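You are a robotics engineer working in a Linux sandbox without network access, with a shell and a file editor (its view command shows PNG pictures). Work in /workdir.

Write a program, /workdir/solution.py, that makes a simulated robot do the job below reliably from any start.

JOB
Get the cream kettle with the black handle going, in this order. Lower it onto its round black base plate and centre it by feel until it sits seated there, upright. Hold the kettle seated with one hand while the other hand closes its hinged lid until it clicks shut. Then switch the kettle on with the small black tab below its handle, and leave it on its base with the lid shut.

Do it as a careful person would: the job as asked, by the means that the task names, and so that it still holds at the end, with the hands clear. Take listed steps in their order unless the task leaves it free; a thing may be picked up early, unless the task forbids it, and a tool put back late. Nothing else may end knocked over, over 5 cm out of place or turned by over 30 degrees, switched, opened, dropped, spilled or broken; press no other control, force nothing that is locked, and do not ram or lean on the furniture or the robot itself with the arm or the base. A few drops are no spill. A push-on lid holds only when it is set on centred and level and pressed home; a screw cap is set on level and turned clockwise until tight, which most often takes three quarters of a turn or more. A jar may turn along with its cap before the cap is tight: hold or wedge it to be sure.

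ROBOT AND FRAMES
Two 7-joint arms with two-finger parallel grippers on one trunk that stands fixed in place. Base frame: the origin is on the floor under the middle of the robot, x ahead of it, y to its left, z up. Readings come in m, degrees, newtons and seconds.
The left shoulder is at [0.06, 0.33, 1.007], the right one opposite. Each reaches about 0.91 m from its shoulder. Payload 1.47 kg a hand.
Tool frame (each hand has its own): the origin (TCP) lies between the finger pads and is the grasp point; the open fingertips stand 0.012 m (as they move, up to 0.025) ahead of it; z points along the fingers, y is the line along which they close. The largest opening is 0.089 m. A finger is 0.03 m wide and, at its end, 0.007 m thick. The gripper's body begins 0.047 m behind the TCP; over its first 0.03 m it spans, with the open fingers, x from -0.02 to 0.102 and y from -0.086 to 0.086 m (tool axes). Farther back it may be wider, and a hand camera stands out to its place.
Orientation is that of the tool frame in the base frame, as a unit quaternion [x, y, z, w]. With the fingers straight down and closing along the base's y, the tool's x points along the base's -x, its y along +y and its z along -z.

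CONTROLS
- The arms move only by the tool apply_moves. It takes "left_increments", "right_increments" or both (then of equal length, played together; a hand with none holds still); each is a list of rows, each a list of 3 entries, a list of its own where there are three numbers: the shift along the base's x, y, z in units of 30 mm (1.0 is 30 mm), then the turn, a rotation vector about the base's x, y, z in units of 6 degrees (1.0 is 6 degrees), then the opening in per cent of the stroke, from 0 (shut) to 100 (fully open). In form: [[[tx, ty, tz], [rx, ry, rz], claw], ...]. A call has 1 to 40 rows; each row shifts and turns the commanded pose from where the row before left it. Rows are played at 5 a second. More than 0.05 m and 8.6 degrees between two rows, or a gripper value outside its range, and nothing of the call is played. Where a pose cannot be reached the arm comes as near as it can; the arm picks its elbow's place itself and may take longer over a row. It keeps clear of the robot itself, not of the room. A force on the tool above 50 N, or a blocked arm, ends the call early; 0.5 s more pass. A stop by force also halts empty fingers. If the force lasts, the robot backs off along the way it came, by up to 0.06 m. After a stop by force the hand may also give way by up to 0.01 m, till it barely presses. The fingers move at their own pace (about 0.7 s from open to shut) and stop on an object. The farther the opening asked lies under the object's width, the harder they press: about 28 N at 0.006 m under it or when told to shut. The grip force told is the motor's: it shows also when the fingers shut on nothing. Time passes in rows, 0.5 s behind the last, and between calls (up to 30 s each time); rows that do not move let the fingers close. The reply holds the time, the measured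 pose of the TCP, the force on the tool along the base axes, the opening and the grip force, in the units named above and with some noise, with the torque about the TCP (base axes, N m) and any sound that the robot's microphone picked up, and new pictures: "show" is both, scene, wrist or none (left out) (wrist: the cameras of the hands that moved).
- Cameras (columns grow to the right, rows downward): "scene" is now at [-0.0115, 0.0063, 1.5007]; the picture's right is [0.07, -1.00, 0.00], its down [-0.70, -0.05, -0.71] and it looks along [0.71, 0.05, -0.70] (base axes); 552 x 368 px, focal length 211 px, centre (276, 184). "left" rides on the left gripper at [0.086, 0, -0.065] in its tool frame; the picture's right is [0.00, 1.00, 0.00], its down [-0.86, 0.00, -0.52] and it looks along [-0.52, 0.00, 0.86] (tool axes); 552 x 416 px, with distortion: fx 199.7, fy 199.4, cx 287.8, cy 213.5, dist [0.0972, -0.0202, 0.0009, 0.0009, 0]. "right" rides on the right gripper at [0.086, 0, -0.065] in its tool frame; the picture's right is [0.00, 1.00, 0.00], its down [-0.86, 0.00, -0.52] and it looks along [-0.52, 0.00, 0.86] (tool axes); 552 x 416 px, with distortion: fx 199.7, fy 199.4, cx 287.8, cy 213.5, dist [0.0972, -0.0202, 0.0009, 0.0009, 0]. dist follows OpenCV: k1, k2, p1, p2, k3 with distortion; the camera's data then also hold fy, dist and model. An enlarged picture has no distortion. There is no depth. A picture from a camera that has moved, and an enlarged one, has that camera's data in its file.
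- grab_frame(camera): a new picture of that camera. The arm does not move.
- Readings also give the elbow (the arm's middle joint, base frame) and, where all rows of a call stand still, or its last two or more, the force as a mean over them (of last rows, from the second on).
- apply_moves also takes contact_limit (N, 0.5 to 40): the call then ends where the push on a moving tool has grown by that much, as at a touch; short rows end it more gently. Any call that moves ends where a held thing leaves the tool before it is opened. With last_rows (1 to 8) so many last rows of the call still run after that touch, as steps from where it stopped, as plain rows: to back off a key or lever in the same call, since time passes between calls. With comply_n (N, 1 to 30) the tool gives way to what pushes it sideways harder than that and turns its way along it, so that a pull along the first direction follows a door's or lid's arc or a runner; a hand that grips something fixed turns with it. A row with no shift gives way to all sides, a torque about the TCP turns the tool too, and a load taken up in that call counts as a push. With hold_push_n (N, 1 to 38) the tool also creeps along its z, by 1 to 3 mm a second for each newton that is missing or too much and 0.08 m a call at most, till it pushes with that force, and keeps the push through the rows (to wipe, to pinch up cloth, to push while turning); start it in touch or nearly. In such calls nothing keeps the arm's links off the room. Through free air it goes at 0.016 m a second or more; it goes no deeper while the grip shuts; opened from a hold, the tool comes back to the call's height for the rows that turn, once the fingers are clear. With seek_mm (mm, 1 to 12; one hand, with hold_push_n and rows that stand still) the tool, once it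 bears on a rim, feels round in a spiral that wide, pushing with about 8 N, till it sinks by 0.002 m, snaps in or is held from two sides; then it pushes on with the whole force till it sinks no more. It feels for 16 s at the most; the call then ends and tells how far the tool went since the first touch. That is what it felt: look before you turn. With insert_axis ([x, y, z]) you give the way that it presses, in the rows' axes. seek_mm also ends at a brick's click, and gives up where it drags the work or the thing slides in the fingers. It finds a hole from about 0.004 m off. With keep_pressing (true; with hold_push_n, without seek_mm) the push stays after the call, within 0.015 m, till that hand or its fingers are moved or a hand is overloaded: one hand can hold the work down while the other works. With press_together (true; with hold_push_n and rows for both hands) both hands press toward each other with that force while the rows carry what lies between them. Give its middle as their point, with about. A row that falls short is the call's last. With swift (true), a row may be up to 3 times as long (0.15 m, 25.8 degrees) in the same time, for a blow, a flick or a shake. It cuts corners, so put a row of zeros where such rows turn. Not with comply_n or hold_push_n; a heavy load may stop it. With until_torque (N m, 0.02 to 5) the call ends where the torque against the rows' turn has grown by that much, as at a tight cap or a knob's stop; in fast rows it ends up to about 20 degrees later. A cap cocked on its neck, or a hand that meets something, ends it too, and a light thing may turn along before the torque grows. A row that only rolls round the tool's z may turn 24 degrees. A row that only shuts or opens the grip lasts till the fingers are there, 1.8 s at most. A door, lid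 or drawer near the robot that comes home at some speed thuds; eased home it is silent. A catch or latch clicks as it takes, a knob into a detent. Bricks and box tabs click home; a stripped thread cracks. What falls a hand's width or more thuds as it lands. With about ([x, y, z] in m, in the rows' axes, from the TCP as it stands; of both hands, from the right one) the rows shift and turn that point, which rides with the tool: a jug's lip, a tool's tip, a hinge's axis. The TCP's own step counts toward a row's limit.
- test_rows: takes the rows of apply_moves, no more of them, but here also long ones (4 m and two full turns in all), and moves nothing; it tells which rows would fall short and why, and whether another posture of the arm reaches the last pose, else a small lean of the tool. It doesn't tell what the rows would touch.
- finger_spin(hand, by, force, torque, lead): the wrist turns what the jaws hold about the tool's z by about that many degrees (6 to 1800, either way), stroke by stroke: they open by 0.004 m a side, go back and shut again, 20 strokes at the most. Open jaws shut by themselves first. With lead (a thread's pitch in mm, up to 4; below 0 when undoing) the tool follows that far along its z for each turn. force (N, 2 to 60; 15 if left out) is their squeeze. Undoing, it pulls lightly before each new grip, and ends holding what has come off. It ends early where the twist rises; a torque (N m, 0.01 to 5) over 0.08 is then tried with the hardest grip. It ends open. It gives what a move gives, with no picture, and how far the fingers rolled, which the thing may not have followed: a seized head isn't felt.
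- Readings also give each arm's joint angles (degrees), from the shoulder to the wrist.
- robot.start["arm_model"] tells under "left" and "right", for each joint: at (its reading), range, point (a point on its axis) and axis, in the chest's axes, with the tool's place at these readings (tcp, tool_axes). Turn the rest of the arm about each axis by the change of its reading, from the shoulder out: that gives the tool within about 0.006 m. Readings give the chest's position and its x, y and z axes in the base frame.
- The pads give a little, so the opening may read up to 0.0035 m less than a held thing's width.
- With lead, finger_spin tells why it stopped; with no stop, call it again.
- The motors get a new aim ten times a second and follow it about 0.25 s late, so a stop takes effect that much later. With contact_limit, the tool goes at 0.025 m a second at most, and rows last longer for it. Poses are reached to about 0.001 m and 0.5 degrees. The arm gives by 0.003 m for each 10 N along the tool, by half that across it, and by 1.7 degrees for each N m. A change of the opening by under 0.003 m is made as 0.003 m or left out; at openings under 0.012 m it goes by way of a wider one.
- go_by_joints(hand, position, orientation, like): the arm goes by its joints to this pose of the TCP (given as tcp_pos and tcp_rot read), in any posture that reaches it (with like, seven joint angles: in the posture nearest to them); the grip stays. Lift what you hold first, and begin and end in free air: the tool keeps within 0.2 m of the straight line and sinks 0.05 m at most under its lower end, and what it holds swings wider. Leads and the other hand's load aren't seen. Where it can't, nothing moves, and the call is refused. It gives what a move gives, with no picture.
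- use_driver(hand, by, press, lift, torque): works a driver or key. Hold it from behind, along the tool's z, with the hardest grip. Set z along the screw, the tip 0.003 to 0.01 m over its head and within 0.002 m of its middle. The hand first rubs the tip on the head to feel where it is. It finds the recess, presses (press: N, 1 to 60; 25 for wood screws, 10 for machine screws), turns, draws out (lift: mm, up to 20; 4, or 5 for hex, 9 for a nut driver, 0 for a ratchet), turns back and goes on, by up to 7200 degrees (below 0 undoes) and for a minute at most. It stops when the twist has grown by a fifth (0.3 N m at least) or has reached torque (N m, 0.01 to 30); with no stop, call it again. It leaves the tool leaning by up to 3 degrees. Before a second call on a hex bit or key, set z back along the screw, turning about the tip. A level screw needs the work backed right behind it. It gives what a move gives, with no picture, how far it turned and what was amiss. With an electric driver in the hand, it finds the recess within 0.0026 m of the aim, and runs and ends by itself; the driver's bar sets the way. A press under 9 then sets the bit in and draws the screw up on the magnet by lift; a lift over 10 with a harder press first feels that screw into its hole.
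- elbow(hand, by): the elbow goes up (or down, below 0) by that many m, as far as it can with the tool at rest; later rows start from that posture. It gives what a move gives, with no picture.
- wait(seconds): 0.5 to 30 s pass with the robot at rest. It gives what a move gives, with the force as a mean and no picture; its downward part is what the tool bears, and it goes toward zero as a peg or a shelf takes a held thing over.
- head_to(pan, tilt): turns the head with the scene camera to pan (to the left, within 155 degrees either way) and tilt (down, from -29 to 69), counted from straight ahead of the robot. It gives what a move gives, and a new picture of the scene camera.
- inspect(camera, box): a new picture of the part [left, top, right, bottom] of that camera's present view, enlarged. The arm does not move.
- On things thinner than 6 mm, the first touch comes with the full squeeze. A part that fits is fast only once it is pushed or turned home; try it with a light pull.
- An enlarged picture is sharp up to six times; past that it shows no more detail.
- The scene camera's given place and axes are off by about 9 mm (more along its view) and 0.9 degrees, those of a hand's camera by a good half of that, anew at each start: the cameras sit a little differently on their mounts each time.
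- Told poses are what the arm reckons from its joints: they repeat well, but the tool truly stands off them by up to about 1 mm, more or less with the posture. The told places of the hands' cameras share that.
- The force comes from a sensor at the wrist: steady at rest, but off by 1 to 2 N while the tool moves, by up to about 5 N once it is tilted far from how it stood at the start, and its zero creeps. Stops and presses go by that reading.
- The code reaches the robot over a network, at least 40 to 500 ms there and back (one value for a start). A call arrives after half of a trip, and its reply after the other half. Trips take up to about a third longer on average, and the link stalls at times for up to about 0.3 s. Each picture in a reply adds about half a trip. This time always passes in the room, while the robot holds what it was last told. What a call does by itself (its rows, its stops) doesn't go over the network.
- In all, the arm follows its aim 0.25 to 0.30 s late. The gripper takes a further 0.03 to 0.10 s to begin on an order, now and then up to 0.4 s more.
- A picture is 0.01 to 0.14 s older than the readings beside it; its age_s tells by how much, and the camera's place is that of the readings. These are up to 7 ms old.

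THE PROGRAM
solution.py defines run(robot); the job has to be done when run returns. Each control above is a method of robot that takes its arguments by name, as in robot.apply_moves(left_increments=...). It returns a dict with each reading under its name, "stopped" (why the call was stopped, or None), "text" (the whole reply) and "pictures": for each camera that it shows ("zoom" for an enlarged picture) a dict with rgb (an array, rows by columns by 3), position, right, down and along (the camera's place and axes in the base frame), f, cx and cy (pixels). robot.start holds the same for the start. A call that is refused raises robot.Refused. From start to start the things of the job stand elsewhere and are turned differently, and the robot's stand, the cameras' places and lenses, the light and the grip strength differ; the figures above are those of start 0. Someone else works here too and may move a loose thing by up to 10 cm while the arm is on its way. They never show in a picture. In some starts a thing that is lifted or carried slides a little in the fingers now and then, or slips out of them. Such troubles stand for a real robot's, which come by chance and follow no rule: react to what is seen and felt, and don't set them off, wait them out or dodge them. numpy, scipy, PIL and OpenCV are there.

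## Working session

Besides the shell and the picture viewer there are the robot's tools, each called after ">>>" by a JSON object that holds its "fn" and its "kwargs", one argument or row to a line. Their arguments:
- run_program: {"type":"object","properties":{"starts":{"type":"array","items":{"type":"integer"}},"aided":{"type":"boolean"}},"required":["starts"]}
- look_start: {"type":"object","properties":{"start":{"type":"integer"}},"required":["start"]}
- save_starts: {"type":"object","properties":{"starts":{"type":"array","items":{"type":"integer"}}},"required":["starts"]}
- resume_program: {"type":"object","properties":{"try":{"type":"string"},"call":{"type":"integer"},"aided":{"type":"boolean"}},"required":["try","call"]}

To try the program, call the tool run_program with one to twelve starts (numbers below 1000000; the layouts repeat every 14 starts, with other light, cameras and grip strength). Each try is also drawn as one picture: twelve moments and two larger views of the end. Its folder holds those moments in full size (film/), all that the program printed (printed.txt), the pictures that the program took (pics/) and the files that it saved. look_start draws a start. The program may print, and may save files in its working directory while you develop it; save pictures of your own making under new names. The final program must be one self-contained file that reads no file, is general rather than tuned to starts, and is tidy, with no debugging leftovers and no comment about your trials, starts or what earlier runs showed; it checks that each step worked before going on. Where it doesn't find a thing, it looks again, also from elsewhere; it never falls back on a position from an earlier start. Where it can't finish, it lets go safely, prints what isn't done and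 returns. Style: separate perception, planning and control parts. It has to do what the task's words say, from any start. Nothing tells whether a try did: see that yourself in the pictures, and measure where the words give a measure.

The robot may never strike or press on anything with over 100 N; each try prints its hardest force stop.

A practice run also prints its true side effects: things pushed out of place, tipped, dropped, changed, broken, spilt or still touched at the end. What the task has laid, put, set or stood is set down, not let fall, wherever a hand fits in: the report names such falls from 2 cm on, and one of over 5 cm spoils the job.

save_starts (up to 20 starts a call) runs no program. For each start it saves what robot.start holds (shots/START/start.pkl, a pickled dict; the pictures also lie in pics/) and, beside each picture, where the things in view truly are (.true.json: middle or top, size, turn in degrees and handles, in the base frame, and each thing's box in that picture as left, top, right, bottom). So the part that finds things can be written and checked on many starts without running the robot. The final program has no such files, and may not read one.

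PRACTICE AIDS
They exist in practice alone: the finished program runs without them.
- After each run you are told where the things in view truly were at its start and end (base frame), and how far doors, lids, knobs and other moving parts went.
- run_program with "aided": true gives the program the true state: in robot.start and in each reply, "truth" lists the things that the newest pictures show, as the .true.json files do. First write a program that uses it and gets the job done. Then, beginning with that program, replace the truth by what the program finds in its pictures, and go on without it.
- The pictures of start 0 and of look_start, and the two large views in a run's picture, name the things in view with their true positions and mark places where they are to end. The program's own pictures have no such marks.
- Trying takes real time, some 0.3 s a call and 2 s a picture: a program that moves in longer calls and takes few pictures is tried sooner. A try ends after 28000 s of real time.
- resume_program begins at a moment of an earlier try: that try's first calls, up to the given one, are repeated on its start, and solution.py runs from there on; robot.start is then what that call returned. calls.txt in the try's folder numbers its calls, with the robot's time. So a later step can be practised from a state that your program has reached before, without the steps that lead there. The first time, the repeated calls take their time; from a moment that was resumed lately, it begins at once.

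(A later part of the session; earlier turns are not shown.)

```bash
cd /workdir/dev; ls; cat build.sh; wc -l p*.py; cat p6_job.py
```

```text
a.txt
all12.sh
b.txt
bak024
base.py
build.sh
cal.pkl
dl.py
ds.py
e1.py
e10.py
e2.py
e3.py
e4.py
e5.py
e6.py
e7.py
e8.py
e9.py
ed.py
final.py
kin.py
lg.sh
m_move.py
m_slide.py
maps.pkl
mont.py
p0_head.py
p1_view.py
p2_things.py
p2b_map.py
p3_arm.py
p4_old.py
p4_plan.py
p5_body.py
p6_job.py
p7_debug.py
sh.py
t1.py
t10.py
t11.py
t12.py
t13.py
t14.py
t15.py
t16.py
t2.py
t20.py
t21.py
t22.py
t23.py
t24.py
t25.py
t26.py
t27.py
t28.py
t3.py
t30.py
t31.py
t32.py
t33.py
t34.py
t35.py
t36.py
t37.py
t38.py
t39.py
t4.py
t40.py
t41.py
t42.py
t5.py
t50.py
t51.py
t52.py
t53.py
t54.py
t55.py
t56.py
t57.py
t58.py
t6.py
t60.py
t61.py
t62.py
t7.py
t8.py
t9.py
v1.py
v2.py
x1.py
x2.py
cd /workdir/dev; cat p0_head.py p1_view.py p2_things.py p2b_map.py p3_arm.py p4_plan.py p5_body.py p6_job.py > final.py
if [ "$1" = final ]; then cp final.py ../solution.py; else cat final.py p7_debug.py > ../solution.py; fi
python3 -c "import ast;ast.parse(open('/workdir/solution.py').read())"; python3 -m pyflakes final.py 2>/dev/null; wc -l final.py
    69 p0_head.py
   152 p1_view.py
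   324 p2_things.py
    85 p2b_map.py
   146 p3_arm.py
   369 p4_old.py
   501 p4_plan.py
   131 p5_body.py
   512 p6_job.py
    99 p7_debug.py
  2388 total


# ======================================================================================
# Control: looking and going about
# ======================================================================================

# Places for a hand to look from: bearing off the counter's middle, reach, rise, pitch and wrist roll.
SURVEYS = (((-10.0, 0.33, 0.285, 75.0, -165.0), (0.0, 0.56, 0.295, 55.0, 0.0), (35.0, 0.37, 0.32, 80.0, 125.0)),
           ((-15.0, 0.45, 0.3, 65.0, -30.0), (15.0, 0.48, 0.3, 60.0, 160.0), (25.0, 0.42, 0.32, 70.0, 30.0)))
WHOLE_AREA = ((0.25, 1.0), (-0.8, 0.8))
# How far a thing may be from where it is expected: three shifts and three turns.
STANDING = (0.006, 0.006, 0.004, 0.3, 0.3, 4.0)
HANGING = (0.006, 0.006, 0.006, 3.0, 3.0, 5.0)
SEATED = (0.006, 0.006, 0.0004, 0.15, 0.15, 4.0)
LYING = (0.005, 0.005, 0.002, 0.1, 0.1, 0.0)
LOOK_AT_GAPS = (0.12, 0.06)


def survey_postures(arm, middle, stations):
    facing = bearing(middle - arm.shoulder)
    for aside, reach, rise, pitch, roll in stations:
        yaw = facing + OUTWARD[arm.hand] * aside
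        guess = [-OUTWARD[arm.hand] * yaw, -10.0, 0.0, 70.0, 0.0, 70.0, 0.0]
        place = arm.shoulder + reach * heading(yaw) + rise * UP
        yield np.r_[arm.solve(guess, place, tool_frame(yaw, pitch), 30)[0][0, :6], roll]


class Scout:
    """Keeps track of the room, the kettle and its base, and takes the arms about among them."""

    def __init__(self, body):
        self.body, self.stations = body, cycle(SURVEYS)
        self.kettle = self.base = self.planner = None
        self.outdated = True

    def survey(self):
        """Looks the counter over with all cameras, each time from other places than the last."""
        body, stations = self.body, next(self.stations)
        early = [View(camera, picture, body.mounts, body.first_balls)
                 for camera, picture in body.robot.start["pictures"].items()]
        views = [body.face(rough_counter(early))]
        middle = rough_counter(early + views)
        for hand in HANDS:
            for posture in survey_postures(body.arms[hand], middle, stations):
                body.hop(hand, posture)
                body.rest()
                views.append(body.picture(hand))
            body.hop(hand, PARK)
        height = calibrate(early + views, body.mounts)
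        kettle = find(Kettle(UP * height, lid=self.kettle.lid if self.kettle else LID_OPEN), views, *WHOLE_AREA)
        base = kettle and find(Base(UP * height), views, *WHOLE_AREA, [kettle])
        if base is None:
            raise Trouble("the kettle and its base were not both found")
        room = Room(views if self.planner else early + views, height, [kettle, base])
        self.kettle, self.base = kettle, Base(base.place * LEVEL + height * UP)
        self.planner, self.outdated = Planner(body.arms, room), False

    def pictures(self, hands, point, radius):
        """Whole pictures and close-ups of a point's surroundings, from the head and these hands."""
        whole = [self.body.face(point)] + [self.body.picture(hand) for hand in hands]
        return whole, [self.body.close_up(view, point, radius) for view in whole]

    def sight(self, thing, spread, hands, other, reach):
        """A thing's pose in new pictures; where it is no longer seen, it is searched for within reach."""
        middle, radius = (0.12 * UP, 0.19) if isinstance(thing, Kettle) else (0.01 * UP, 0.13)
        name = type(thing).__name__.lower()
        for _ in range(2):
            whole, close = self.pictures(hands, thing.point(middle), radius)
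            if fitted := recognise(thing, close, spread, [other]):
                return fitted
            x, y, _ = thing.place
            thing = reach and find(thing, whole, (x - reach, x + reach), (y - reach, y + reach), [other])
            if not thing:
                break
        raise Trouble(f"the {name} is not seen")

    def see_kettle(self, hands=(), spread=STANDING, reach=0.15):
        self.kettle = self.sight(self.kettle, spread, hands, self.base, reach)

    def see_base(self):
        base = Base(self.base.place * LEVEL + self.planner.room.height * UP)
        self.base = self.sight(base, LYING, (), self.kettle, 0.15)

    def see_both(self, hands, resting=False):
        """Looks at the kettle's foot and the base together; returns whether both were seen."""
        close = self.pictures(hands, self.base.place + 0.06 * UP, 0.17)[1]
        (kettle, base), shifted = fit([self.kettle, self.base], close, [HANGING, LYING])
        if resting and kettle.tilt < 1.5:
            kettle = standing(kettle.place * LEVEL + (base.place[2] + BASE_FLOOR) * UP, kettle.yaw, kettle)
            (kettle, base), shifted = fit([kettle, base], close, [SEATED, SEATED[:5] + (0.0,)])
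        found = [support(kettle, shifted, [base]), support(base, shifted, [kettle])]
        if any(count < 12 or share < 0.5 for count, share in found):
            return False
        self.kettle, self.base = kettle, base
        return True

    def watch(self, hand, resting=False):
        """Takes a free hand to a place from which it sees the kettle's foot and the base."""
        for posture in self.planner.lookouts(hand, self.kettle, self.base, [self.body.balls(OTHER[hand])]):
            with suppress(Trouble):
                self.go(hand, posture)
            if self.see_both(HANDS, resting):
                return
        raise Trouble("the kettle and its base are not seen together")

    def floor(self):
        """The height at which the kettle's foot would stand, where it is now."""
        over_base = self.base.distance(self.kettle.place * LEVEL + self.base.place[2] * UP) < SKIRT_RADIUS
        return self.base.place[2] + BASE_FLOOR * over_base

    def ground_kettle(self):
        """Takes the kettle to stand upright on what is under it."""
        self.kettle = standing(self.kettle.place * LEVEL + self.floor() * UP, self.kettle.yaw, self.kettle)

    def correct_level(self):
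        """Corrects the counter's height by the foot of a kettle that stands on it, seen from close by."""
        rise = self.kettle.place[2] - self.planner.room.height
        if abs(rise) < 0.01:
            self.planner.room.height += rise
            self.base = Base(self.base.place * LEVEL + self.planner.room.height * UP)

    def off_seat(self):
        """The shift that would bring the kettle onto the middle of its base."""
        return self.base.place + UP * BASE_FLOOR - self.kettle.place

    def way(self, hand, posture):
        """Postures from an arm's present one to that one, clear of everything known."""
        body, start = self.body, self.body.posture(hand)
        if np.abs(start - posture).max() < 3.0:
            return [start]
        if not self.planner:
            return [start, posture]
        things = [self.kettle, self.base, body.balls(OTHER[hand])]
        return self.planner.route(hand, start, posture, body.opening(hand), things)

    def go(self, hand, posture):
        for step in self.way(hand, posture)[1:]:
            self.body.hop(hand, step)

    def draw_near(self, hand, posture):
        """Takes an arm to a posture at the kettle; on the way it stops to see that the kettle is still there."""
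        way, looks = self.way(hand, posture), list(LOOK_AT_GAPS)
        for start, end in zip(way, way[1:]):
            line = np.linspace(start, end, 60)
            gaps = self.planner.clearances(hand, line, self.body.opening(hand), [self.kettle])[-1]
            while looks and gaps.min() < looks[0]:
                if stop := np.argmax(gaps < looks.pop(0)):
                    self.body.hop(hand, line[stop])
                    self.check_in_place(hand)
            self.body.hop(hand, end)

    def check_in_place(self, hand):
        seen = self.kettle
        with suppress(Trouble):
            seen = self.sight(self.kettle, STANDING, [hand], self.base, 0.15)
        if pose_gap((seen.place, seen.frame), (self.kettle.place, self.kettle.frame)) > 0.025:
            self.kettle = seen
            raise Trouble("the kettle has been moved")

    def park(self, *hands):
        """Parks the arms; where the first has no free way, the second goes first."""
        with suppress(Trouble):
            self.go(hands[0], PARK)
        for hand in hands[::-1]:
            self.go(hand, PARK)

    def approach(self, option, opening=None):
        """Brings a hand to the start of a stroke and lines it up with the kettle as seen from there."""
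        body, hand = self.body, option.hand
        body.grip(hand, opening or option.stroke.opening)
        self.draw_near(hand, option.postures[0])
        planned = body.aim[hand]
        for _ in range(2):
            self.see_kettle([hand])
            poses = option.stroke.poses(self.kettle.upright())
            if pose_gap(poses[0], planned) > 0.025:
                raise Trouble("the kettle has been moved")
            gap = pose_gap(poses[0], body.aim[hand])
            body.glide(hand, poses[:1])
            if gap < 0.008:
                break
        self.correct_level()
        return poses

    def back_out(self, option, **how):
        """Draws a hand straight back till it is as far from the kettle as at the start of its stroke."""
        place, frame = self.body.aim[option.hand]
        depth = (place - option.stroke.poses(self.kettle.upright())[0][0]) @ frame[:, 2]
        self.body.shift(option.hand, -max(0.0, depth) * frame[:, 2], pace=0.01, **how)


# ======================================================================================
# Control: carrying the kettle
# ======================================================================================

LEAST_WEIGHT, RESTING_LOAD = 9.0, 3.0


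class Hook:
    """A hand in the handle's loop. While the kettle hangs on it, its known pose follows the hand."""

    def __init__(self, scout, option):
        self.scout, self.body, self.hand, self.option = scout, scout.body, option.hand, option
        self.empty, self.grasp, self.trail = self.body.force(self.hand), None, []

    def stroke_poses(self):
        return self.option.stroke.poses(self.scout.kettle.upright())

    def load(self):
        return (self.empty - self.body.force(self.hand))[2]

    def note_grasp(self):
        place, frame = self.body.pose(self.hand)
        self.grasp = (self.scout.kettle.place - place) @ frame, frame.T @ self.scout.kettle.frame

    def move(self, poses, **how):
        try:
            self.body.glide(self.hand, poses, **how)
        finally:
            if self.grasp is not None:
                place, frame = self.body.pose(self.hand)
                self.scout.kettle = replace(self.scout.kettle, place=place + frame @ self.grasp[0],
                                            frame=frame @ self.grasp[1])

    def shift(self, by, **how):
        place, frame = self.body.aim[self.hand]
        self.move([(place + by, frame)], **how)

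    def enter(self):
        self.body.glide(self.hand, self.stroke_poses(), pace=0.01, limit=5.0, rest=2)
        self.empty = self.body.force(self.hand)
        if pose_gap(self.body.pose(self.hand), self.body.aim[self.hand]) > 0.005:
            raise Trouble("the fingers did not get into the handle")

    def lift(self, height):
        """Spreads the fingers and lifts; the wrist rolls to make up for the kettle's sag."""
        body, hand, kettle = self.body, self.hand, self.scout.kettle
        place, frame = self.stroke_poses()[-1]
        body.glide(hand, [(place, frame)])
        self.note_grasp()
        body.grip(hand, FULL_OPENING)
        rolled = turn(HOOK_ROLL * heading(kettle.yaw + 90.0)) @ frame
        self.move([(place + 0.008 * UP, rolled), (place + (height + 0.003) * UP, rolled)], pace=0.005, rest=3)
        self.scout.kettle = replace(kettle, place=kettle.place + height * UP)
        self.note_grasp()
        if self.load() < LEAST_WEIGHT:
            raise Trouble("the kettle did not come up")
        with suppress(Trouble):
            self.scout.see_kettle([hand], HANGING, reach=0.0)
        self.note_grasp()

    def carry(self, poses):
        """Takes the kettle through poses, at the height and with the wrist's roll that it has."""
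        place, frame = self.body.aim[self.hand]
        kettle, way = self.scout.kettle, []
        for pose in poses:
            turned = turn(UP * wrap(pose.yaw - kettle.yaw))
            way.append((pose.place * LEVEL + turned @ (place - kettle.place * LEVEL), turned @ frame))
        for first in range(0, len(way), 2):
            self.trail.append(self.body.aim[self.hand])
            self.move(way[first:first + 2], pace=0.006, limit=6.0, rest=2)
            if pose_gap(self.body.pose(self.hand), self.body.aim[self.hand]) > 0.014:
                raise Trouble("the arm fell short with the kettle")
            if self.load() < LEAST_WEIGHT:
                raise Trouble("the kettle no longer hangs freely")

    def unload(self):
        """Sinks in small steps till the hand bears no weight, giving way to whatever pushes it aside."""
        before = self.body.force(self.hand)
        for _ in range(40):
            if self.load() < RESTING_LOAD:
                return
            push = self.body.force(self.hand) - before
            give = 0.001 * unit(push * LEVEL) if np.linalg.norm(push[:2]) > 2.0 else 0.0
            self.shift(give - (0.0015 if push[2] > 1.5 else 0.0025) * UP, rest=2)
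        raise Trouble("the kettle did not come to rest")

    def set_down(self):
        """Lowers the kettle by feel till it stands, and lets it go."""
        scout = self.scout
        self.body.rest()
        if self.load() > LEAST_WEIGHT:
            with suppress(Trouble):
                self.shift(min(0.0, scout.floor() + 0.01 - scout.kettle.place[2]) * UP, pace=0.004, limit=4.0, rest=2)
        self.unload()
        self.body.grip(self.hand, HOOK_OPENING)
        self.grasp, self.trail = None, []
        self.unload()
        self.body.settle(self.hand)
        scout.ground_kettle()

    def withdraw(self):
        """Takes the hand out; a kettle that still hangs on it first goes back to where it stood."""
        self.body.rest()
        if self.grasp is not None and self.load() > LEAST_WEIGHT:
            with suppress(Trouble):
                self.scout.park(OTHER[self.hand])
                while self.trail:
                    self.move([self.trail.pop()], pace=0.006, limit=6.0)
        if self.grasp is not None or self.load() > RESTING_LOAD:
            self.set_down()
        self.scout.back_out(self.option, limit=6.0, rest=2)
        if self.load() > RESTING_LOAD:
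            raise Trouble("the kettle is caught on the fingers")


# ======================================================================================
# Control: the job
# ======================================================================================

WELL_CENTRED, WITHIN_RIM = 0.003, 0.0065
ATTEMPTS = 10


class Job:
    """The three steps, each of which checks its own result and leaves the hands in free air."""

    def __init__(self, robot):
        self.body = Body(robot)
        self.scout = Scout(self.body)
        self.seated = self.lid_shut = self.switched_on = False
        self.hook = None

    def left_to_do(self):
        steps = {"seat the kettle on its base": self.seated, "shut the lid": self.lid_shut,
                 "switch the kettle on": self.switched_on}
        return [step for step, done in steps.items() if not done]

    def note_setback(self, trouble):
        """Lets a setback bear on the next plans."""
        self.scout.outdated |= isinstance(trouble, NoRoom)
        if self.hook:
            self.scout.planner.failures[self.hook.hand, self.hook.option.stroke] += 1

    def unhook(self):
        if self.hook:
            self.hook.withdraw()
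            self.hook = None

    def clear_hands(self):
        self.unhook()
        self.scout.park(*HANDS)

    def take_stock(self):
        """Parks the hands and sees where the kettle and its base are now."""
        scout = self.scout
        self.clear_hands()
        try:
            if not scout.outdated:
                scout.ground_kettle()
                scout.see_kettle(spread=STANDING if self.seated else HANGING)
                if np.linalg.norm(scout.off_seat()) > 0.05:
                    scout.see_base()
        except Trouble:
            scout.outdated = True
        if scout.outdated:
            scout.survey()
        if np.linalg.norm(scout.off_seat()[:2]) > 2 * WITHIN_RIM:
            self.seated = self.switched_on = False

    @contextmanager
    def holding(self, option):
        """A hand holds the handle's bar; afterwards it lets go and draws back."""
        body, hand = self.body, option.hand
        poses = self.scout.approach(option)
        try:
            body.glide(hand, poses, pace=0.01, limit=5.0)
            body.grip(hand, 0.0)
            self.check_hold(hand)
            yield
            self.check_hold(hand)
        finally:
            body.grip(hand, BAR_OPENING)
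            self.scout.back_out(option)

    def check_hold(self, hand):
        if not 1.2 * HANDLE_RADIUS < self.body.opening(hand) < 3.0 * HANDLE_RADIUS:
            raise Trouble("the hand does not hold the handle")

    def seat(self):
        """Brings the kettle to its base, by way of other poses where it needs a new grip."""
        scout = self.scout
        for _ in range(7):
            carry = scout.planner.next_carry(scout.kettle.upright(), scout.base)
            scout.park(OTHER[carry.grip.hand])
            if carry.grip.stroke.lifts:
                self.carry(carry)
            else:
                self.slide(carry)
            if self.seated:
                return
            scout.see_kettle([carry.grip.hand])
        raise Trouble("the kettle did not get to its base")

    def slide(self, carry):
        """Pushes the kettle with the fingertips, to where a hand has room to get into its handle."""
        hand, poses = carry.grip.hand, self.scout.approach(carry.grip)
        try:
            for pose, kettle in zip(poses[1:-1], carry.poses[1:]):
                self.body.glide(hand, [pose], pace=0.005, limit=14.0)
                self.scout.kettle = kettle
        finally:
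            self.body.shift(hand, poses[-1][0] - poses[-2][0], pace=0.01)

    def carry(self, carry):
        scout = self.scout
        scout.approach(carry.grip, HOOK_OPENING)
        hook = self.hook = Hook(scout, carry.grip)
        hook.enter()
        hook.lift(scout.base.place[2] + CARRY_HEIGHT - scout.floor())
        hook.carry(carry.poses)
        if scout.base.distance(carry.goal.place) < 0:
            self.centre(hook, carry.goal.yaw)
        else:
            hook.set_down()
        self.unhook()

    def centre(self, hook, yaw):
        """Lowers the kettle onto its base; where it sits off the middle, it is lifted and set anew."""
        scout, watcher, allowance = self.scout, OTHER[hook.hand], np.zeros(3)
        for tolerance in (WELL_CENTRED, WELL_CENTRED, 0.0045, WITHIN_RIM):
            if hook.grasp is None:
                hook.lift(0.016)
            if not (allowance.any() and scout.see_both(HANDS)):
                scout.watch(watcher)
            hook.note_grasp()
            hook.carry([standing(scout.base.place + allowance, yaw, scout.kettle)])
            hook.set_down()
            if not scout.see_both(HANDS, resting=True):
                scout.watch(watcher, resting=True)
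            miss = scout.off_seat() * LEVEL
            if np.linalg.norm(miss) < tolerance and scout.kettle.tilt < 1.5:
                self.seated = True
                return
            allowance = np.clip(allowance + 0.6 * miss, -0.004, 0.004)
        raise Trouble("the kettle does not sit in the middle of its base")

    def shut_lid(self):
        """Holds the kettle by its handle while the other hand tips the lid and presses it home."""
        scout, body = self.scout, self.body
        _, hold, lid = scout.planner.hold_and_shut(scout.kettle.upright(), scout.base, 24)
        if hold is None:
            self.seated = False
            raise NoRoom("the arms have no room to shut the lid")
        scout.park(lid.hand)
        with self.holding(hold):
            self.push_lid(lid)
        scout.park(lid.hand, hold.hand)

    def push_lid(self, option):
        scout, body, hand = self.scout, self.body, option.hand
        body.grip(hand, 0.0)
        scout.go(hand, option.postures[0])
        poses, since = option.stroke.poses(scout.kettle.upright()), len(body.sounds)
        try:
            body.glide(hand, poses, pace=0.006, limit=8.0)
            scout.kettle = replace(scout.kettle, lid=0.0)
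            self.lid_shut = all(body.press(hand, poses[-1][0][2] - 0.045, 43.0, since))
        finally:
            place, frame = body.aim[hand]
            body.glide(hand, [(place * LEVEL + poses[3][0][2] * UP, frame)] if place[2] < poses[3][0][2] else [], pace=0.01)
        if not self.lid_shut:
            raise Trouble("the lid did not click")

    def switch_on(self):
        """Presses the tab down, then feels for it once more to be sure that it has stayed down."""
        scout, body = self.scout, self.body
        option = scout.planner.best_option(scout.planner.switches, scout.kettle.upright(), [scout.base], seeds=30)
        if option is None:
            self.seated = False
            raise NoRoom("the arms have no room to press the switch")
        hand, poses = option.hand, scout.approach(option)
        try:
            body.glide(hand, poses[:2], pace=0.01, limit=5.0)
            if not body.press(hand, poses[2][0][2] - 0.008, 25.0, len(body.sounds))[1]:
                raise Trouble("the switch did not click")
            level = body.pose(hand)[0][2]
            body.glide(hand, poses[1:2], pace=0.005, rest=5)
            if any(body.press(hand, level + 0.003, 3.0, len(body.sounds))):
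                self.seated = False
                raise Trouble("the switch did not stay down")
            self.switched_on = True
        finally:
            body.glide(hand, poses[1::-1], pace=0.01)

    def work(self):
        self.take_stock()
        if not self.seated:
            self.seat()
        if not self.lid_shut:
            self.shut_lid()
        if not self.switched_on:
            self.switch_on()
        self.take_stock()


def run(robot):
    job, failures = Job(robot), (Trouble, robot.Refused, ValueError)
    for _ in range(ATTEMPTS):
        try:
            job.work()
        except failures as trouble:
            print(f"Setback: {trouble}.")
            job.note_setback(trouble)
        else:
            if not job.left_to_do():
                break
    for _ in range(3):
        with suppress(*failures):
            job.clear_hands()
    left = job.left_to_do()
    print(f"Not done: {', '.join(left)}." if left else "The kettle is on its base, shut and switched on.")
```

```bash
cd /workdir/dev; cat p4_plan.py
```

```text
# ======================================================================================
# Planning: what a hand can do at the kettle
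# ======================================================================================

HOOK_POINT, HOOK_DEPTH, HOOK_OPENING, HOOK_ROLL = np.array([0.092, 0.0, 0.111]), 0.016, 0.036, 5.0
BAR_POINT, BAR_OPENING = np.array([0.1243, 0.0, 0.11]), 0.05
TAB_POINT = 0.113 * heading(TAB_BEARING) + 0.026 * UP
# A kettle that is pushed sideways at its handle turns about a point beyond its middle.
PIVOT = np.array([-0.03, 0.0, 0.0])
SLIDE_SHARES, SHOVE_LENGTH = (0.0, 0.0, 0.2, 0.4, 0.6, 0.8, 1.0, 1.0), 0.075
CARRY_HEIGHT = 0.039
KETTLE_SPHERES = np.array([(0.0, 0.0, 0.04, 0.08), (0.0, 0.0, 0.11, 0.074), (-0.012, 0.0, 0.18, 0.07),
                           (0.05, 0.0, 0.26, 0.06), (*TAB_POINT, 0.018)])


@dataclass(frozen=True, eq=False)
class Stroke:
    """Places, in a thing's frame, that the tool passes at one orientation; the first is in free air."""
    places: np.ndarray
    frame: np.ndarray
    opening: float
    lifts: bool = False

    def on(self, thing):
        return thing.point(self.places), thing.frame @ self.frame

    def poses(self, thing):
        places, frame = self.on(thing)
        return [(place, frame) for place in places]

    def room(self, kettle, steps=slice(None), touched=()):
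        """The hand's least distance from a kettle at the origin; the fingers may meet touched parts."""
        hand = hand_spheres(self.opening)
        centres = self.places[steps, None] + hand[:, :3] @ self.frame.T
        gaps = kettle.distance(centres)
        gaps[:, -FINGER_SPHERES:] = kettle.distance(centres[:, -FINGER_SPHERES:], touched)
        return (gaps - hand[:, 3]).min()


def pressing_corner(frame):
    """From the TCP to the lowest edge of the shut fingertips."""
    return frame @ [-0.014 * np.clip(3.0 * frame[2, 0], -1.0, 1.0), 0.0, 0.024]


def hook_strokes():
    """Level fingers, one above the other, go sideways into the handle's loop."""
    for side in (1.0, -1.0):
        frame = np.column_stack([heading(0.0), np.cross(side * SIDEWAYS, heading(0.0)), side * SIDEWAYS])
        places = HOOK_POINT + np.outer([-0.05, -0.025, HOOK_DEPTH], side * SIDEWAYS)
        yield Stroke(places, frame, FULL_OPENING, lifts=True)


def pushing(kettles, contact, frame, opening, part):
    """The stroke that pushes a kettle through these poses at a point of that part, and draws back."""
    depths = np.r_[0.064, np.full(len(kettles) - 2, 0.014), 0.064]
    places = np.array([kettle.point(contact) for kettle in kettles]) - np.outer(depths, frame[:, 2])
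    stroke = Stroke(places, frame, opening)
    if all(stroke.room(kettle, [i], (part,)) > 0.006 and stroke.room(kettle, [i]) > -0.012
           for i, kettle in enumerate(kettles)):
        yield stroke


@cache
def nudge(angle):
    """Shut fingers beside the handle's upright bar push the kettle round: its poses and the strokes."""
    side, strokes = np.sign(angle), []
    kettles = [Kettle(PIVOT - frame @ PIVOT, frame) for frame in turn(np.outer(SLIDE_SHARES, angle * UP))]
    for aside, pitch, roll in product(range(-80, 81, 20), (20.0, 40.0, 60.0, 75.0), range(0, 360, 90)):
        frame = tool_frame(90.0 * side + angle / 2 + aside, pitch, roll)
        strokes += pushing(kettles, BAR_POINT + 0.01 * UP - 0.021 * side * SIDEWAYS, frame, 0.0, "handle")
    return kettles, strokes


@cache
def shove(way):
    """Two fingertips, low on its body, push the kettle that way: its poses and the strokes."""
    kettles, strokes = [Kettle(share * SHOVE_LENGTH * heading(way)) for share in SLIDE_SHARES], []
    for aside, pitch, roll in product((-25.0, 0.0, 25.0), (15.0, 35.0, 55.0), (0.0, 180.0)):
        frame = tool_frame(way + aside, pitch, roll)
        strokes += pushing(kettles, 0.08 * UP - 0.089 * heading(way + aside), frame, 0.04, "body")
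    return kettles, strokes


def hold_strokes():
    """The fingers take the handle's upright bar between them."""
    for yaw in range(105, 256, 15):
        for pitch in (0.0, 12.0, 28.0, 45.0):
            frame = tool_frame(yaw, pitch)
            stroke = Stroke(BAR_POINT - np.outer([0.07, 0.04, 0.005], frame[:, 2]), frame, BAR_OPENING)
            if stroke.room(Kettle(np.zeros(3)), touched=("handle", "body")) > 0.006:
                yield stroke


def lid_strokes():
    """Shut fingers come behind the open lid's knob and follow it down."""
    angles = (LID_OPEN, 70.0, 55.0, 40.0, 25.0, 12.0)
    knob = [lid_point(angle, KNOB_ALONG, KNOB_ABOVE + 0.003) for angle in angles]
    behind = lid_point(LID_OPEN, KNOB_ALONG, KNOB_ABOVE + 0.025)
    for yaw in range(60, 301, 20):
        for pitch, roll in ((20.0, 0.0), (40.0, 0.0), (60.0, 0.0), (85.0, 0.0), (60.0, 180.0), (85.0, 180.0)):
            frame = tool_frame(yaw, pitch, roll)
            tips = np.array([behind + 0.04 * UP - 0.04 * frame[:, 2], behind, *knob])
            stroke = Stroke(tips - pressing_corner(frame), frame, 0.0)
            lids = [Kettle(np.zeros(3), lid=angle) for angle in angles]
            if (stroke.room(lids[0], slice(0, 2)) > 0.003
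                    and all(stroke.room(lid, slice(i + 2, i + 3), ("lid",)) > 0.008 for i, lid in enumerate(lids))):
                yield stroke


def switch_strokes():
    """Shut fingers come down on the tab."""
    for aside in range(-100, 101, 20):
        for pitch, roll in ((30.0, 0.0), (50.0, 0.0), (70.0, 0.0), (88.0, 0.0), (70.0, 180.0), (88.0, 180.0)):
            frame = tool_frame(TAB_BEARING + 180.0 + aside, pitch, roll)
            start = 0.04 * UP - 0.04 * frame[:, 2] + 0.02 * heading(TAB_BEARING)
            tips = TAB_POINT + np.array([start, 0.014 * UP, -0.008 * UP])
            stroke = Stroke(tips - pressing_corner(frame), frame, 0.0)
            if stroke.room(Kettle(np.zeros(3), lid=0.0), touched=("tab",)) > 0.007:
                yield stroke


def watch_strokes():
    """Poses from which a hand's camera looks at what stands at the origin."""
    for yaw, roll in product(range(0, 360, 20), (0.0, 180.0)):
        for pitch, distance in ((15.0, 0.24), (30.0, 0.25), (45.0, 0.29), (30.0, 0.35), (45.0, 0.4), (62.0, 0.42)):
            frame = tool_frame(yaw, pitch, roll)
            yield Stroke((0.06 * UP - distance * frame[:, 2])[None], frame, FULL_OPENING)


# ======================================================================================
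# Planning: postures, routes and the order of the job
# ======================================================================================

PARK = np.array([0.0, -35.0, 0.0, 75.0, 0.0, 110.0, -135.0])
MAST = Balls(np.array([(-0.07, 0.0, z) for z in np.arange(0.9, 1.6, 0.08)]), np.full(9, 0.1))
AMPLE = 0.025


@dataclass(frozen=True)
class Option:
    """One arm's way to make a stroke, and the room that it leaves to spare."""
    hand: str
    stroke: Stroke
    postures: np.ndarray
    margin: float


@dataclass(frozen=True)
class Carry:
    """A way for a hand to bring the kettle through these poses and to leave it at the goal."""
    grip: Option
    poses: list
    goal: Kettle
    margin: float


@dataclass(frozen=True, eq=False)
class Stand:
    """A way for the kettle to stand, the grips that reach it there and the room to work on it."""
    kettle: Kettle
    grips: dict
    margin: float = AMPLE


def toll(margin):
    """What little room costs a plan, counted in carries."""
    return 4.0 * (1.0 - min(margin, AMPLE) / AMPLE) ** 3 if margin > 0 else np.inf


@dataclass
class Leg:
    """A carry from one stand to another. It is taken to have room until it has been worked out."""
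    grips: list
    turning: float
    effort: float
    margin: float
    carry: Carry = None


@cache
def likely_legs(start, goal):
    """The carries that the grips common to both stands may allow, either way round."""
    short, legs = wrap(goal.kettle.yaw - start.kettle.yaw), []
    for key in (key for key in start.grips if key in goal.grips):
        taking, leaving = start.grips[key], goal.grips[key]
        change = cdist([o.postures[-1] for o in taking], [o.postures[-1] for o in leaving], "chebyshev").min()
        for turning in (short, short - math.copysign(360.0, short)):
            if abs(turning) < 240.0:
                effort = 1.0 + 0.002 * abs(turning) + (change / 200.0) ** 2
                legs.append(Leg(taking, turning, effort, min(taking[0].margin, leaving[0].margin)))
    return legs


def cheapest_chain(costs, ending_costs):
    """The nodes of the cheapest way from node 0 to any ending; empty where there is none."""
    totals, before = dijkstra(np.where(np.isfinite(costs), costs, 0.0), indices=0, return_predecessors=True)
    chain = [np.argmin(totals + ending_costs)]
    if not np.isfinite((totals + ending_costs)[chain[0]]):
        return []
    while chain[0] != 0:
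        chain.insert(0, before[chain[0]])
    return chain


def varied(options, count):
    """The first so many options whose postures differ clearly."""
    kept = []
    for option in options:
        if len(kept) < count and all(np.abs(option.postures[0] - k.postures[0]).max() > 18.0 for k in kept):
            kept.append(option)
    return kept


def standing(place, yaw, like):
    return replace(like, place=np.array(place), frame=turn(UP * yaw))


class Planner:

    def __init__(self, arms, room):
        self.arms, self.room = arms, room
        self.random = np.random.default_rng(0)
        self.hooks, self.holds, self.lids = list(hook_strokes()), list(hold_strokes()), list(lid_strokes())
        self.switches, self.watches = list(switch_strokes()), list(watch_strokes())
        self.known_base, self.known_seats, self.known_stages = None, [], []
        self.failures = Counter()

    def parked(self, hand):
        return self.arms[hand].balls(PARK, FULL_OPENING)

    def free_space(self, centres, radii):
        """The least room to spare between spheres (..., sphere, 3) and the counter or what is on it."""
        return np.minimum((self.room.distance(centres) - radii).min(-1) - 0.004,
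                          2.0 * ((centres[..., 2] - radii).min(-1) - self.room.height - 0.009))

    def clearances(self, hand, postures, opening, things=(), touched=None):
        """The room to spare (obstacle, posture); the hand itself may be close to the touched thing."""
        arm, links, count = self.arms[hand], ARM_SPHERES[:, 0], len(ARM_SPHERES)
        shape, postures = postures.shape[:-1], postures.reshape(-1, 7)
        centres, radii = arm.spheres(postures, opening)
        near, far = np.flatnonzero(links <= 2), np.r_[np.flatnonzero(links >= 6), count:len(radii)]
        own = np.linalg.norm(centres[:, near, None] - centres[:, None, far], axis=3)
        spare = [(own - radii[near, None] - radii[far]).min((1, 2)), 0.002 * (arm.leeway(postures) - 3.0),
                 self.free_space(centres[:, 2:], radii[2:])]
        for thing in (MAST, *things):
            gap = 0.015 if isinstance(thing, Balls) else 0.0
            spare.append((thing.distance(centres[:, 2:]) - radii[2:]).min(1) - gap)
        if touched is not None:
            spare.append((touched.distance(centres[:, 2:count]) - radii[2:count]).min(1) - 0.005)
        return np.reshape(spare, (-1, *shape))

    def margins(self, *arguments):
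        return self.clearances(*arguments).min(0)

    def options(self, hand, strokes, thing, things=(), seeds=14, touching=True):
        """The ways in which an arm can make any of the strokes at a thing, the best first."""
        arm, opening, usable = self.arms[hand], strokes[0].opening, []
        spheres = hand_spheres(opening)
        for stroke in strokes:
            places, frame = stroke.on(thing)
            if (np.linalg.norm(places - 0.247 * frame[:, 2] - arm.shoulder, axis=1).max() < 0.71
                    and self.free_space(places[:, None] + spheres[:, :3] @ frame.T, spheres[:, 3]).min() > 0):
                usable += [stroke] * seeds
        if not usable:
            return []
        places, frames = map(np.array, zip(*(stroke.on(thing) for stroke in usable)))
        postures = arm.guesses(places[:, 0] - 0.247 * frames[:, :, 2], self.random)
        postures, miss = arm.solve(postures, places[:, 0], frames, 22)
        solved = np.flatnonzero((miss < 1e-3) & (arm.leeway(postures) > 3.0))
        if not len(solved):
            return []
        frames = np.repeat(frames[solved, None], places.shape[1], 1)
        tracks, miss = arm.follow(postures[solved], places[solved], frames)
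        things = [*things, self.parked(OTHER[hand])]
        margins = self.margins(hand, tracks, opening, things, thing if touching else None).min(1)
        order = np.argsort(2e-5 * np.abs(tracks[:, 0] - PARK).sum(1) - np.minimum(margins, AMPLE))
        return [Option(hand, usable[solved[i]], tracks[i], min(margins[i], AMPLE))
                for i in order if miss[i] < 1e-3 and margins[i] > 0]

    def best_option(self, strokes, thing, things, **how):
        found = [option for hand in HANDS for option in self.options(hand, strokes, thing, things, **how)[:1]]
        return max(found, key=lambda option: option.margin, default=None)

    def hold_and_shut(self, kettle, base, seeds=10):
        """The best pair of a hold on the handle and a stroke on the lid: margin, hold, lid."""
        best = (0.0, None, None)
        for holder in HANDS:
            holds = self.options(holder, self.holds, kettle, [base], seeds)
            lids = self.options(OTHER[holder], self.lids, kettle, [], seeds)[:120] if holds else []
            if not lids:
                continue
            centres, radii = self.arms[OTHER[holder]].spheres(np.vstack([o.postures[::2] for o in lids]), 0.0)
            for hold in varied(holds, 30):
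                gaps = self.arms[holder].balls(hold.postures[-1], BAR_OPENING).distance(centres) - radii
                margins = np.minimum(gaps.reshape(len(lids), -1).min(1) - 0.015, [o.margin for o in lids])
                margin = min(hold.margin, margins.max())
                if margin > best[0] + 0.001:
                    best = (margin, hold, lids[margins.argmax()])
        return best

    def ending(self, kettle, base):
        """The room to spare for shutting the lid and switching on, with the kettle standing so."""
        switch = self.best_option(self.switches, replace(kettle, lid=0.0), [base], seeds=10)
        return min(switch.margin, self.hold_and_shut(kettle, base)[0]) if switch else 0.0

    def grips(self, kettle, base):
        """For each hand and way to hook the handle, some of the postures in which it can."""
        found = {}
        for hand in HANDS:
            for option in self.options(hand, self.hooks, kettle, [base], 60):
                found.setdefault((hand, option.stroke), []).append(option)
        return {key: varied(options, 10) for key, options in found.items()}

    def seats(self, kettle, base):
        """The ways in which the kettle may stand on its base so that the job can be finished."""
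        for yaw in range(0, 360, 8):
            seated = standing(base.place + UP * BASE_FLOOR, yaw, kettle)
            grips = self.grips(seated, base)
            margin = self.ending(seated, base) if grips else 0.0
            if margin > 0:
                yield Stand(seated, grips, margin)

    def stages(self, kettle, base):
        """Ways for the kettle to stand on free parts of the counter, to be taken anew."""
        places = level_grid((0.3, 0.8), (-0.6, 0.6), 0.03, self.room.height).reshape(-1, 3)
        places = places[(self.room.bare_around(places) > 0.09) & (base.distance(places) > 0.1)]
        rating = np.minimum(self.room.distance(places + 0.1 * UP), 0.3) - 0.3 * cdist(places, [kettle.place])[:, 0]
        chosen = []
        for place in places[np.argsort(-rating)]:
            if len(chosen) < 6 and all(np.linalg.norm(place - other) > 0.08 for other in chosen):
                chosen.append(place)
        for place in chosen:
            for yaw in range(0, 360, 20):
                stage = standing(place, yaw, kettle)
                if grips := self.grips(stage, base):
                    yield Stand(stage, grips)

    def slides(self, kettle, base):
        """The ways to push the kettle about on the counter, clear of its base."""
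        rim = base.point(BASE_RADIUS * ring(np.arange(0.0, 360.0, 5.0)) + BASE_HEIGHT * UP)
        for steps, strokes in (*map(nudge, (-80, -55, -30, 30, 55, 80)), *map(shove, range(0, 360, 20))):
            places, frames = kettle.point([s.place for s in steps]), kettle.frame @ [s.frame for s in steps]
            poses = [replace(kettle, place=place, frame=frame) for place, frame in zip(places, frames)]
            room = self.load_room(places[None], frames[None])[0]
            if (strokes and room > 0 and self.room.bare_around(places)[-1] > 0.01
                    and min(pose.distance(rim).min() for pose in poses[2:]) > 0.005):
                if option := self.best_option(strokes, kettle, [base], seeds=30):
                    yield Carry(option, poses, poses[-1], min(option.margin, room))

    def load_room(self, paths, frames):
        """The kettle's room to spare on each path; the tightness of its two ends is not counted."""
        centres = paths[:, :, None] + KETTLE_SPHERES[:, :3] @ frames.swapaxes(2, 3)
        spare = (self.room.distance(centres) - KETTLE_SPHERES[:, 3]).min(2)
        spare = np.minimum(spare, 0.4 * (self.room.from_edge(paths) - 0.02))
        relief = [AMPLE - spare[:, [end]] - 0.25 * np.linalg.norm(paths - paths[:, [end]], axis=2) for end in (0, -1)]
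        return (spare + np.maximum(0.0, np.maximum(*relief))).min(1)

    def carry(self, grips, start, goal, base, turning):
        """The best way to bring the kettle to the goal with one of these grips, turning it so far."""
        hand, stroke = grips[0].hand, grips[0].stroke
        share = np.r_[0.5, self.random.uniform(0.0, 1.0, 24)][:, None]
        ends = np.array([[*start.place[:2], 0.0], [*goal.place[:2], 1.0]])
        vias = ends[0] + share * (ends[1] - ends[0])
        vias[1:] += self.random.normal(0.0, 1.0, vias[1:].shape) * [0.06, 0.06, 0.3]
        paths = np.concatenate([np.linspace(ends[0], vias, 9), np.linspace(vias, ends[1], 9)[1:]]).swapaxes(0, 1)
        yaws = start.yaw + turning * np.clip(paths[..., 2], 0.0, 1.0)
        frames = turn(yaws.reshape(-1, 1) * UP).reshape(*yaws.shape, 3, 3)
        paths[..., 2] = self.room.height + CARRY_HEIGHT
        # The kettle's pose and the tool's place in its frame, on the way and as the hand leaves it.
        leaving = len(stroke.places)
        origins = np.concatenate([paths, np.tile(goal.place, (len(paths), leaving, 1))], 1)
        axes = np.concatenate([frames, np.tile(goal.frame, (len(paths), leaving, 1, 1))], 1)
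        held = np.vstack([np.tile(stroke.places[-1], (paths.shape[1], 1)), stroke.places[::-1]])
        places = origins + np.einsum("psij,sj->psi", axes, held)
        which, path = np.divmod(np.arange(len(grips) * len(paths)), len(paths))
        tracks, miss = self.arms[hand].follow(np.array([o.postures[-1] for o in grips])[which],
                                              places[path], axes[path] @ stroke.frame)
        load = replace(start, place=origins[path].reshape(-1, 1, 3), frame=axes[path].reshape(-1, 3, 3))
        things = [base, self.parked(OTHER[hand])]
        margins = np.min([self.margins(hand, tracks, stroke.opening, things, load).min(1),
                          self.load_room(paths, frames)[path], np.array([o.margin for o in grips])[which],
                          0.001 * (55.0 - np.abs(np.diff(tracks, axis=1)).max((1, 2))),
                          0.006 * self.arms[hand].spare_moment(tracks[:, :-leaving]).min(1),
                          np.where(miss < 1e-3, AMPLE, -1.0)], axis=0)
        lengths = np.linalg.norm(np.diff(paths, axis=1), axis=2).sum(1)
        best = np.argmax(margins - 0.01 * lengths[path])
        poses = [standing(place, yaw, start) for place, yaw in zip(paths[path[best]], yaws[path[best]])]
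        return Carry(grips[which[best]], poses, goal, margins[best])

    def cost(self, leg):
        """What a leg costs, counted in carries; a grip that has failed before is dearer."""
        return leg.effort + toll(leg.margin) + self.failures[leg.grips[0].hand, leg.grips[0].stroke]

    def carries(self, stands, seats, base, trials):
        """The best series of carries from the first stand to one of the seats: its first, and its cost."""
        if not stands[0].grips:
            return None, np.inf
        endings = np.r_[np.full(len(stands), np.inf), [toll(seat.margin) for seat in seats]]
        starts, stands = len(stands), [*stands, *seats]
        legs = {(a, b): likely_legs(stands[a], stands[b])
                for a in range(starts) for b in range(1, len(stands)) if a != b}
        costs = np.full((len(stands), len(stands)), np.inf)
        for pair, choices in legs.items():
            costs[pair] = min(map(self.cost, choices), default=np.inf)
        for _ in range(trials):
            chain = cheapest_chain(costs, endings)
            if not chain:
                break
            series = {pair: min(legs[pair], key=self.cost) for pair in zip(chain, chain[1:])}
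            if all(leg.carry for leg in series.values()):
                return series[0, chain[1]].carry, sum(map(self.cost, series.values())) + endings[chain[-1]]
            (a, b), leg = next(item for item in series.items() if not item[1].carry)
            leg.carry = self.carry(leg.grips, stands[a].kettle, stands[b].kettle, base, leg.turning)
            leg.margin = leg.carry.margin
            costs[a, b] = min(map(self.cost, legs[a, b]))
        return None, np.inf

    def after_slides(self, kettle, base, count):
        """Plans that begin with so many slides of the kettle: the first slide, and the whole cost."""
        for slide in self.slides(kettle, base):
            if count > 1:
                rest = min((cost for _, cost in self.after_slides(slide.goal, base, count - 1)), default=np.inf)
            else:
                stand = Stand(slide.goal, self.grips(slide.goal, base))
                rest = self.carries([stand, *self.known_stages], self.known_seats, base, 80)[1]
            yield slide, 1.0 + toll(slide.margin) + rest

    def next_carry(self, kettle, base):
        """Straight onto the base where there is room for that; else to a pose for a new grip."""
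        if self.known_base is None or np.linalg.norm(self.known_base.place - base.place) > 0.01:
            self.known_base, self.known_seats, self.known_stages = base, list(self.seats(kettle, base)), []
        start, seats = Stand(kettle, self.grips(kettle, base)), self.known_seats
        if not seats:
            raise NoRoom("the arms have no room to work at the base")
        plans = [self.carries([start], seats, base, 60)]
        if plans[0][1] > 2.8:
            self.known_stages = self.known_stages or list(self.stages(kettle, base))
            plans.append(self.carries([start, *self.known_stages], seats, base, 400))
        for count, dear in ((1, 4.0), (2, 8.0)):
            if min(cost for _, cost in plans) > dear:
                plans += self.after_slides(kettle, base, count)
        carry, cost = min(plans, key=lambda plan: plan[1])
        if not np.isfinite(cost):
            raise NoRoom("the arms have no room to bring the kettle to its base")
        return carry

    def lookouts(self, hand, kettle, base, things):
        """Postures in which a hand's camera sees much of the base's edge and the kettle's foot."""
        def sight(option):
            places, frame = option.stroke.on(Thing(base.place))
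            eye, rating = places[0] + frame @ HAND_CAMERA, option.margin
            for thing, other in ((base, kettle), (kettle, base)):
                points = thing.edges(eye)[0]
                points = points[points[:, 2] < thing.place[2] + 0.03]
                hidden = [blocker.hides(points, eye) for blocker in (other, self.room, *things)]
                rating *= np.sum(~np.any(hidden, axis=0))
            return rating / np.linalg.norm(eye - base.place)

        firsts = {}
        for option in self.options(hand, self.watches, Thing(base.place), [kettle, base, *things], 6, False):
            firsts.setdefault(id(option.stroke), option)
        return [option.postures[0] for option in varied(sorted(firsts.values(), key=sight, reverse=True), 3)]

    def route(self, hand, start, goal, opening, things):
        """Postures from start to goal, between which the arm can go straight by its joints."""
        arm, ends = self.arms[hand], np.array([start, goal], float)
        at_ends = self.clearances(hand, ends, opening, things)
        if at_ends[:, 1].min() < -0.008:
            raise Trouble(f"the {hand} arm has no room where it is to go")
        places, frames = arm.forward(ends)[:2]
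        weights = np.array([1.0, 1.0, 0.7, 0.7, 0.4, 0.4, 0.25])

        def passable(a, b, demand):
            """Near an end of the route, an obstacle may be as close as it is at that end."""
            way = np.linspace(a, b, 3 + int(np.linalg.norm((b - a) * weights) / 1.5))
            from_ends = cdist(way * weights, ends * weights)
            needed = np.minimum(demand, (at_ends[:, None] - 0.003 + 0.03 * demand * from_ends).min(2))
            return np.all(self.clearances(hand, way, opening, things) > needed)

        for demand in (0.02, 0.02, 0.012, 0.012, 0.005, 0.005):
            shifts = (self.random.normal(0.0, 0.05, (60, 2, 3)) + 0.15 * UP - 0.05 * frames[:, :, 2]) * self.random.uniform(0.2, 1.5, (60, 2, 1))
            raised = arm.solve(np.tile(ends, (60, 1)), (places + shifts).reshape(-1, 3), np.tile(frames, (60, 1, 1)), 6)[0]
            mixed = self.random.dirichlet([0.7] * 3, 200) @ np.vstack([ends, PARK])
            nodes = np.vstack([PARK, raised, mixed + self.random.normal(0.0, 22.0, mixed.shape)])
            nodes = np.vstack([ends, nodes[self.margins(hand, nodes, opening, things) > demand + 0.004]])
            lengths, passed = cdist(nodes * weights, nodes * weights), set()
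            lengths = lengths + lengths ** 2 / 500.0 + 5.0
            for _ in range(500):
                chain = cheapest_chain(lengths, np.where(np.arange(len(nodes)) == 1, 0.0, np.inf))
                if not chain:
                    break
                for a, b in zip(chain, chain[1:]):
                    if (a, b) not in passed and not passable(nodes[a], nodes[b], demand):
                        lengths[a, b] = lengths[b, a] = np.inf
                        break
                    passed.add((a, b))
                else:
                    return nodes[chain]
        raise Trouble(f"the {hand} arm has no free way")
```

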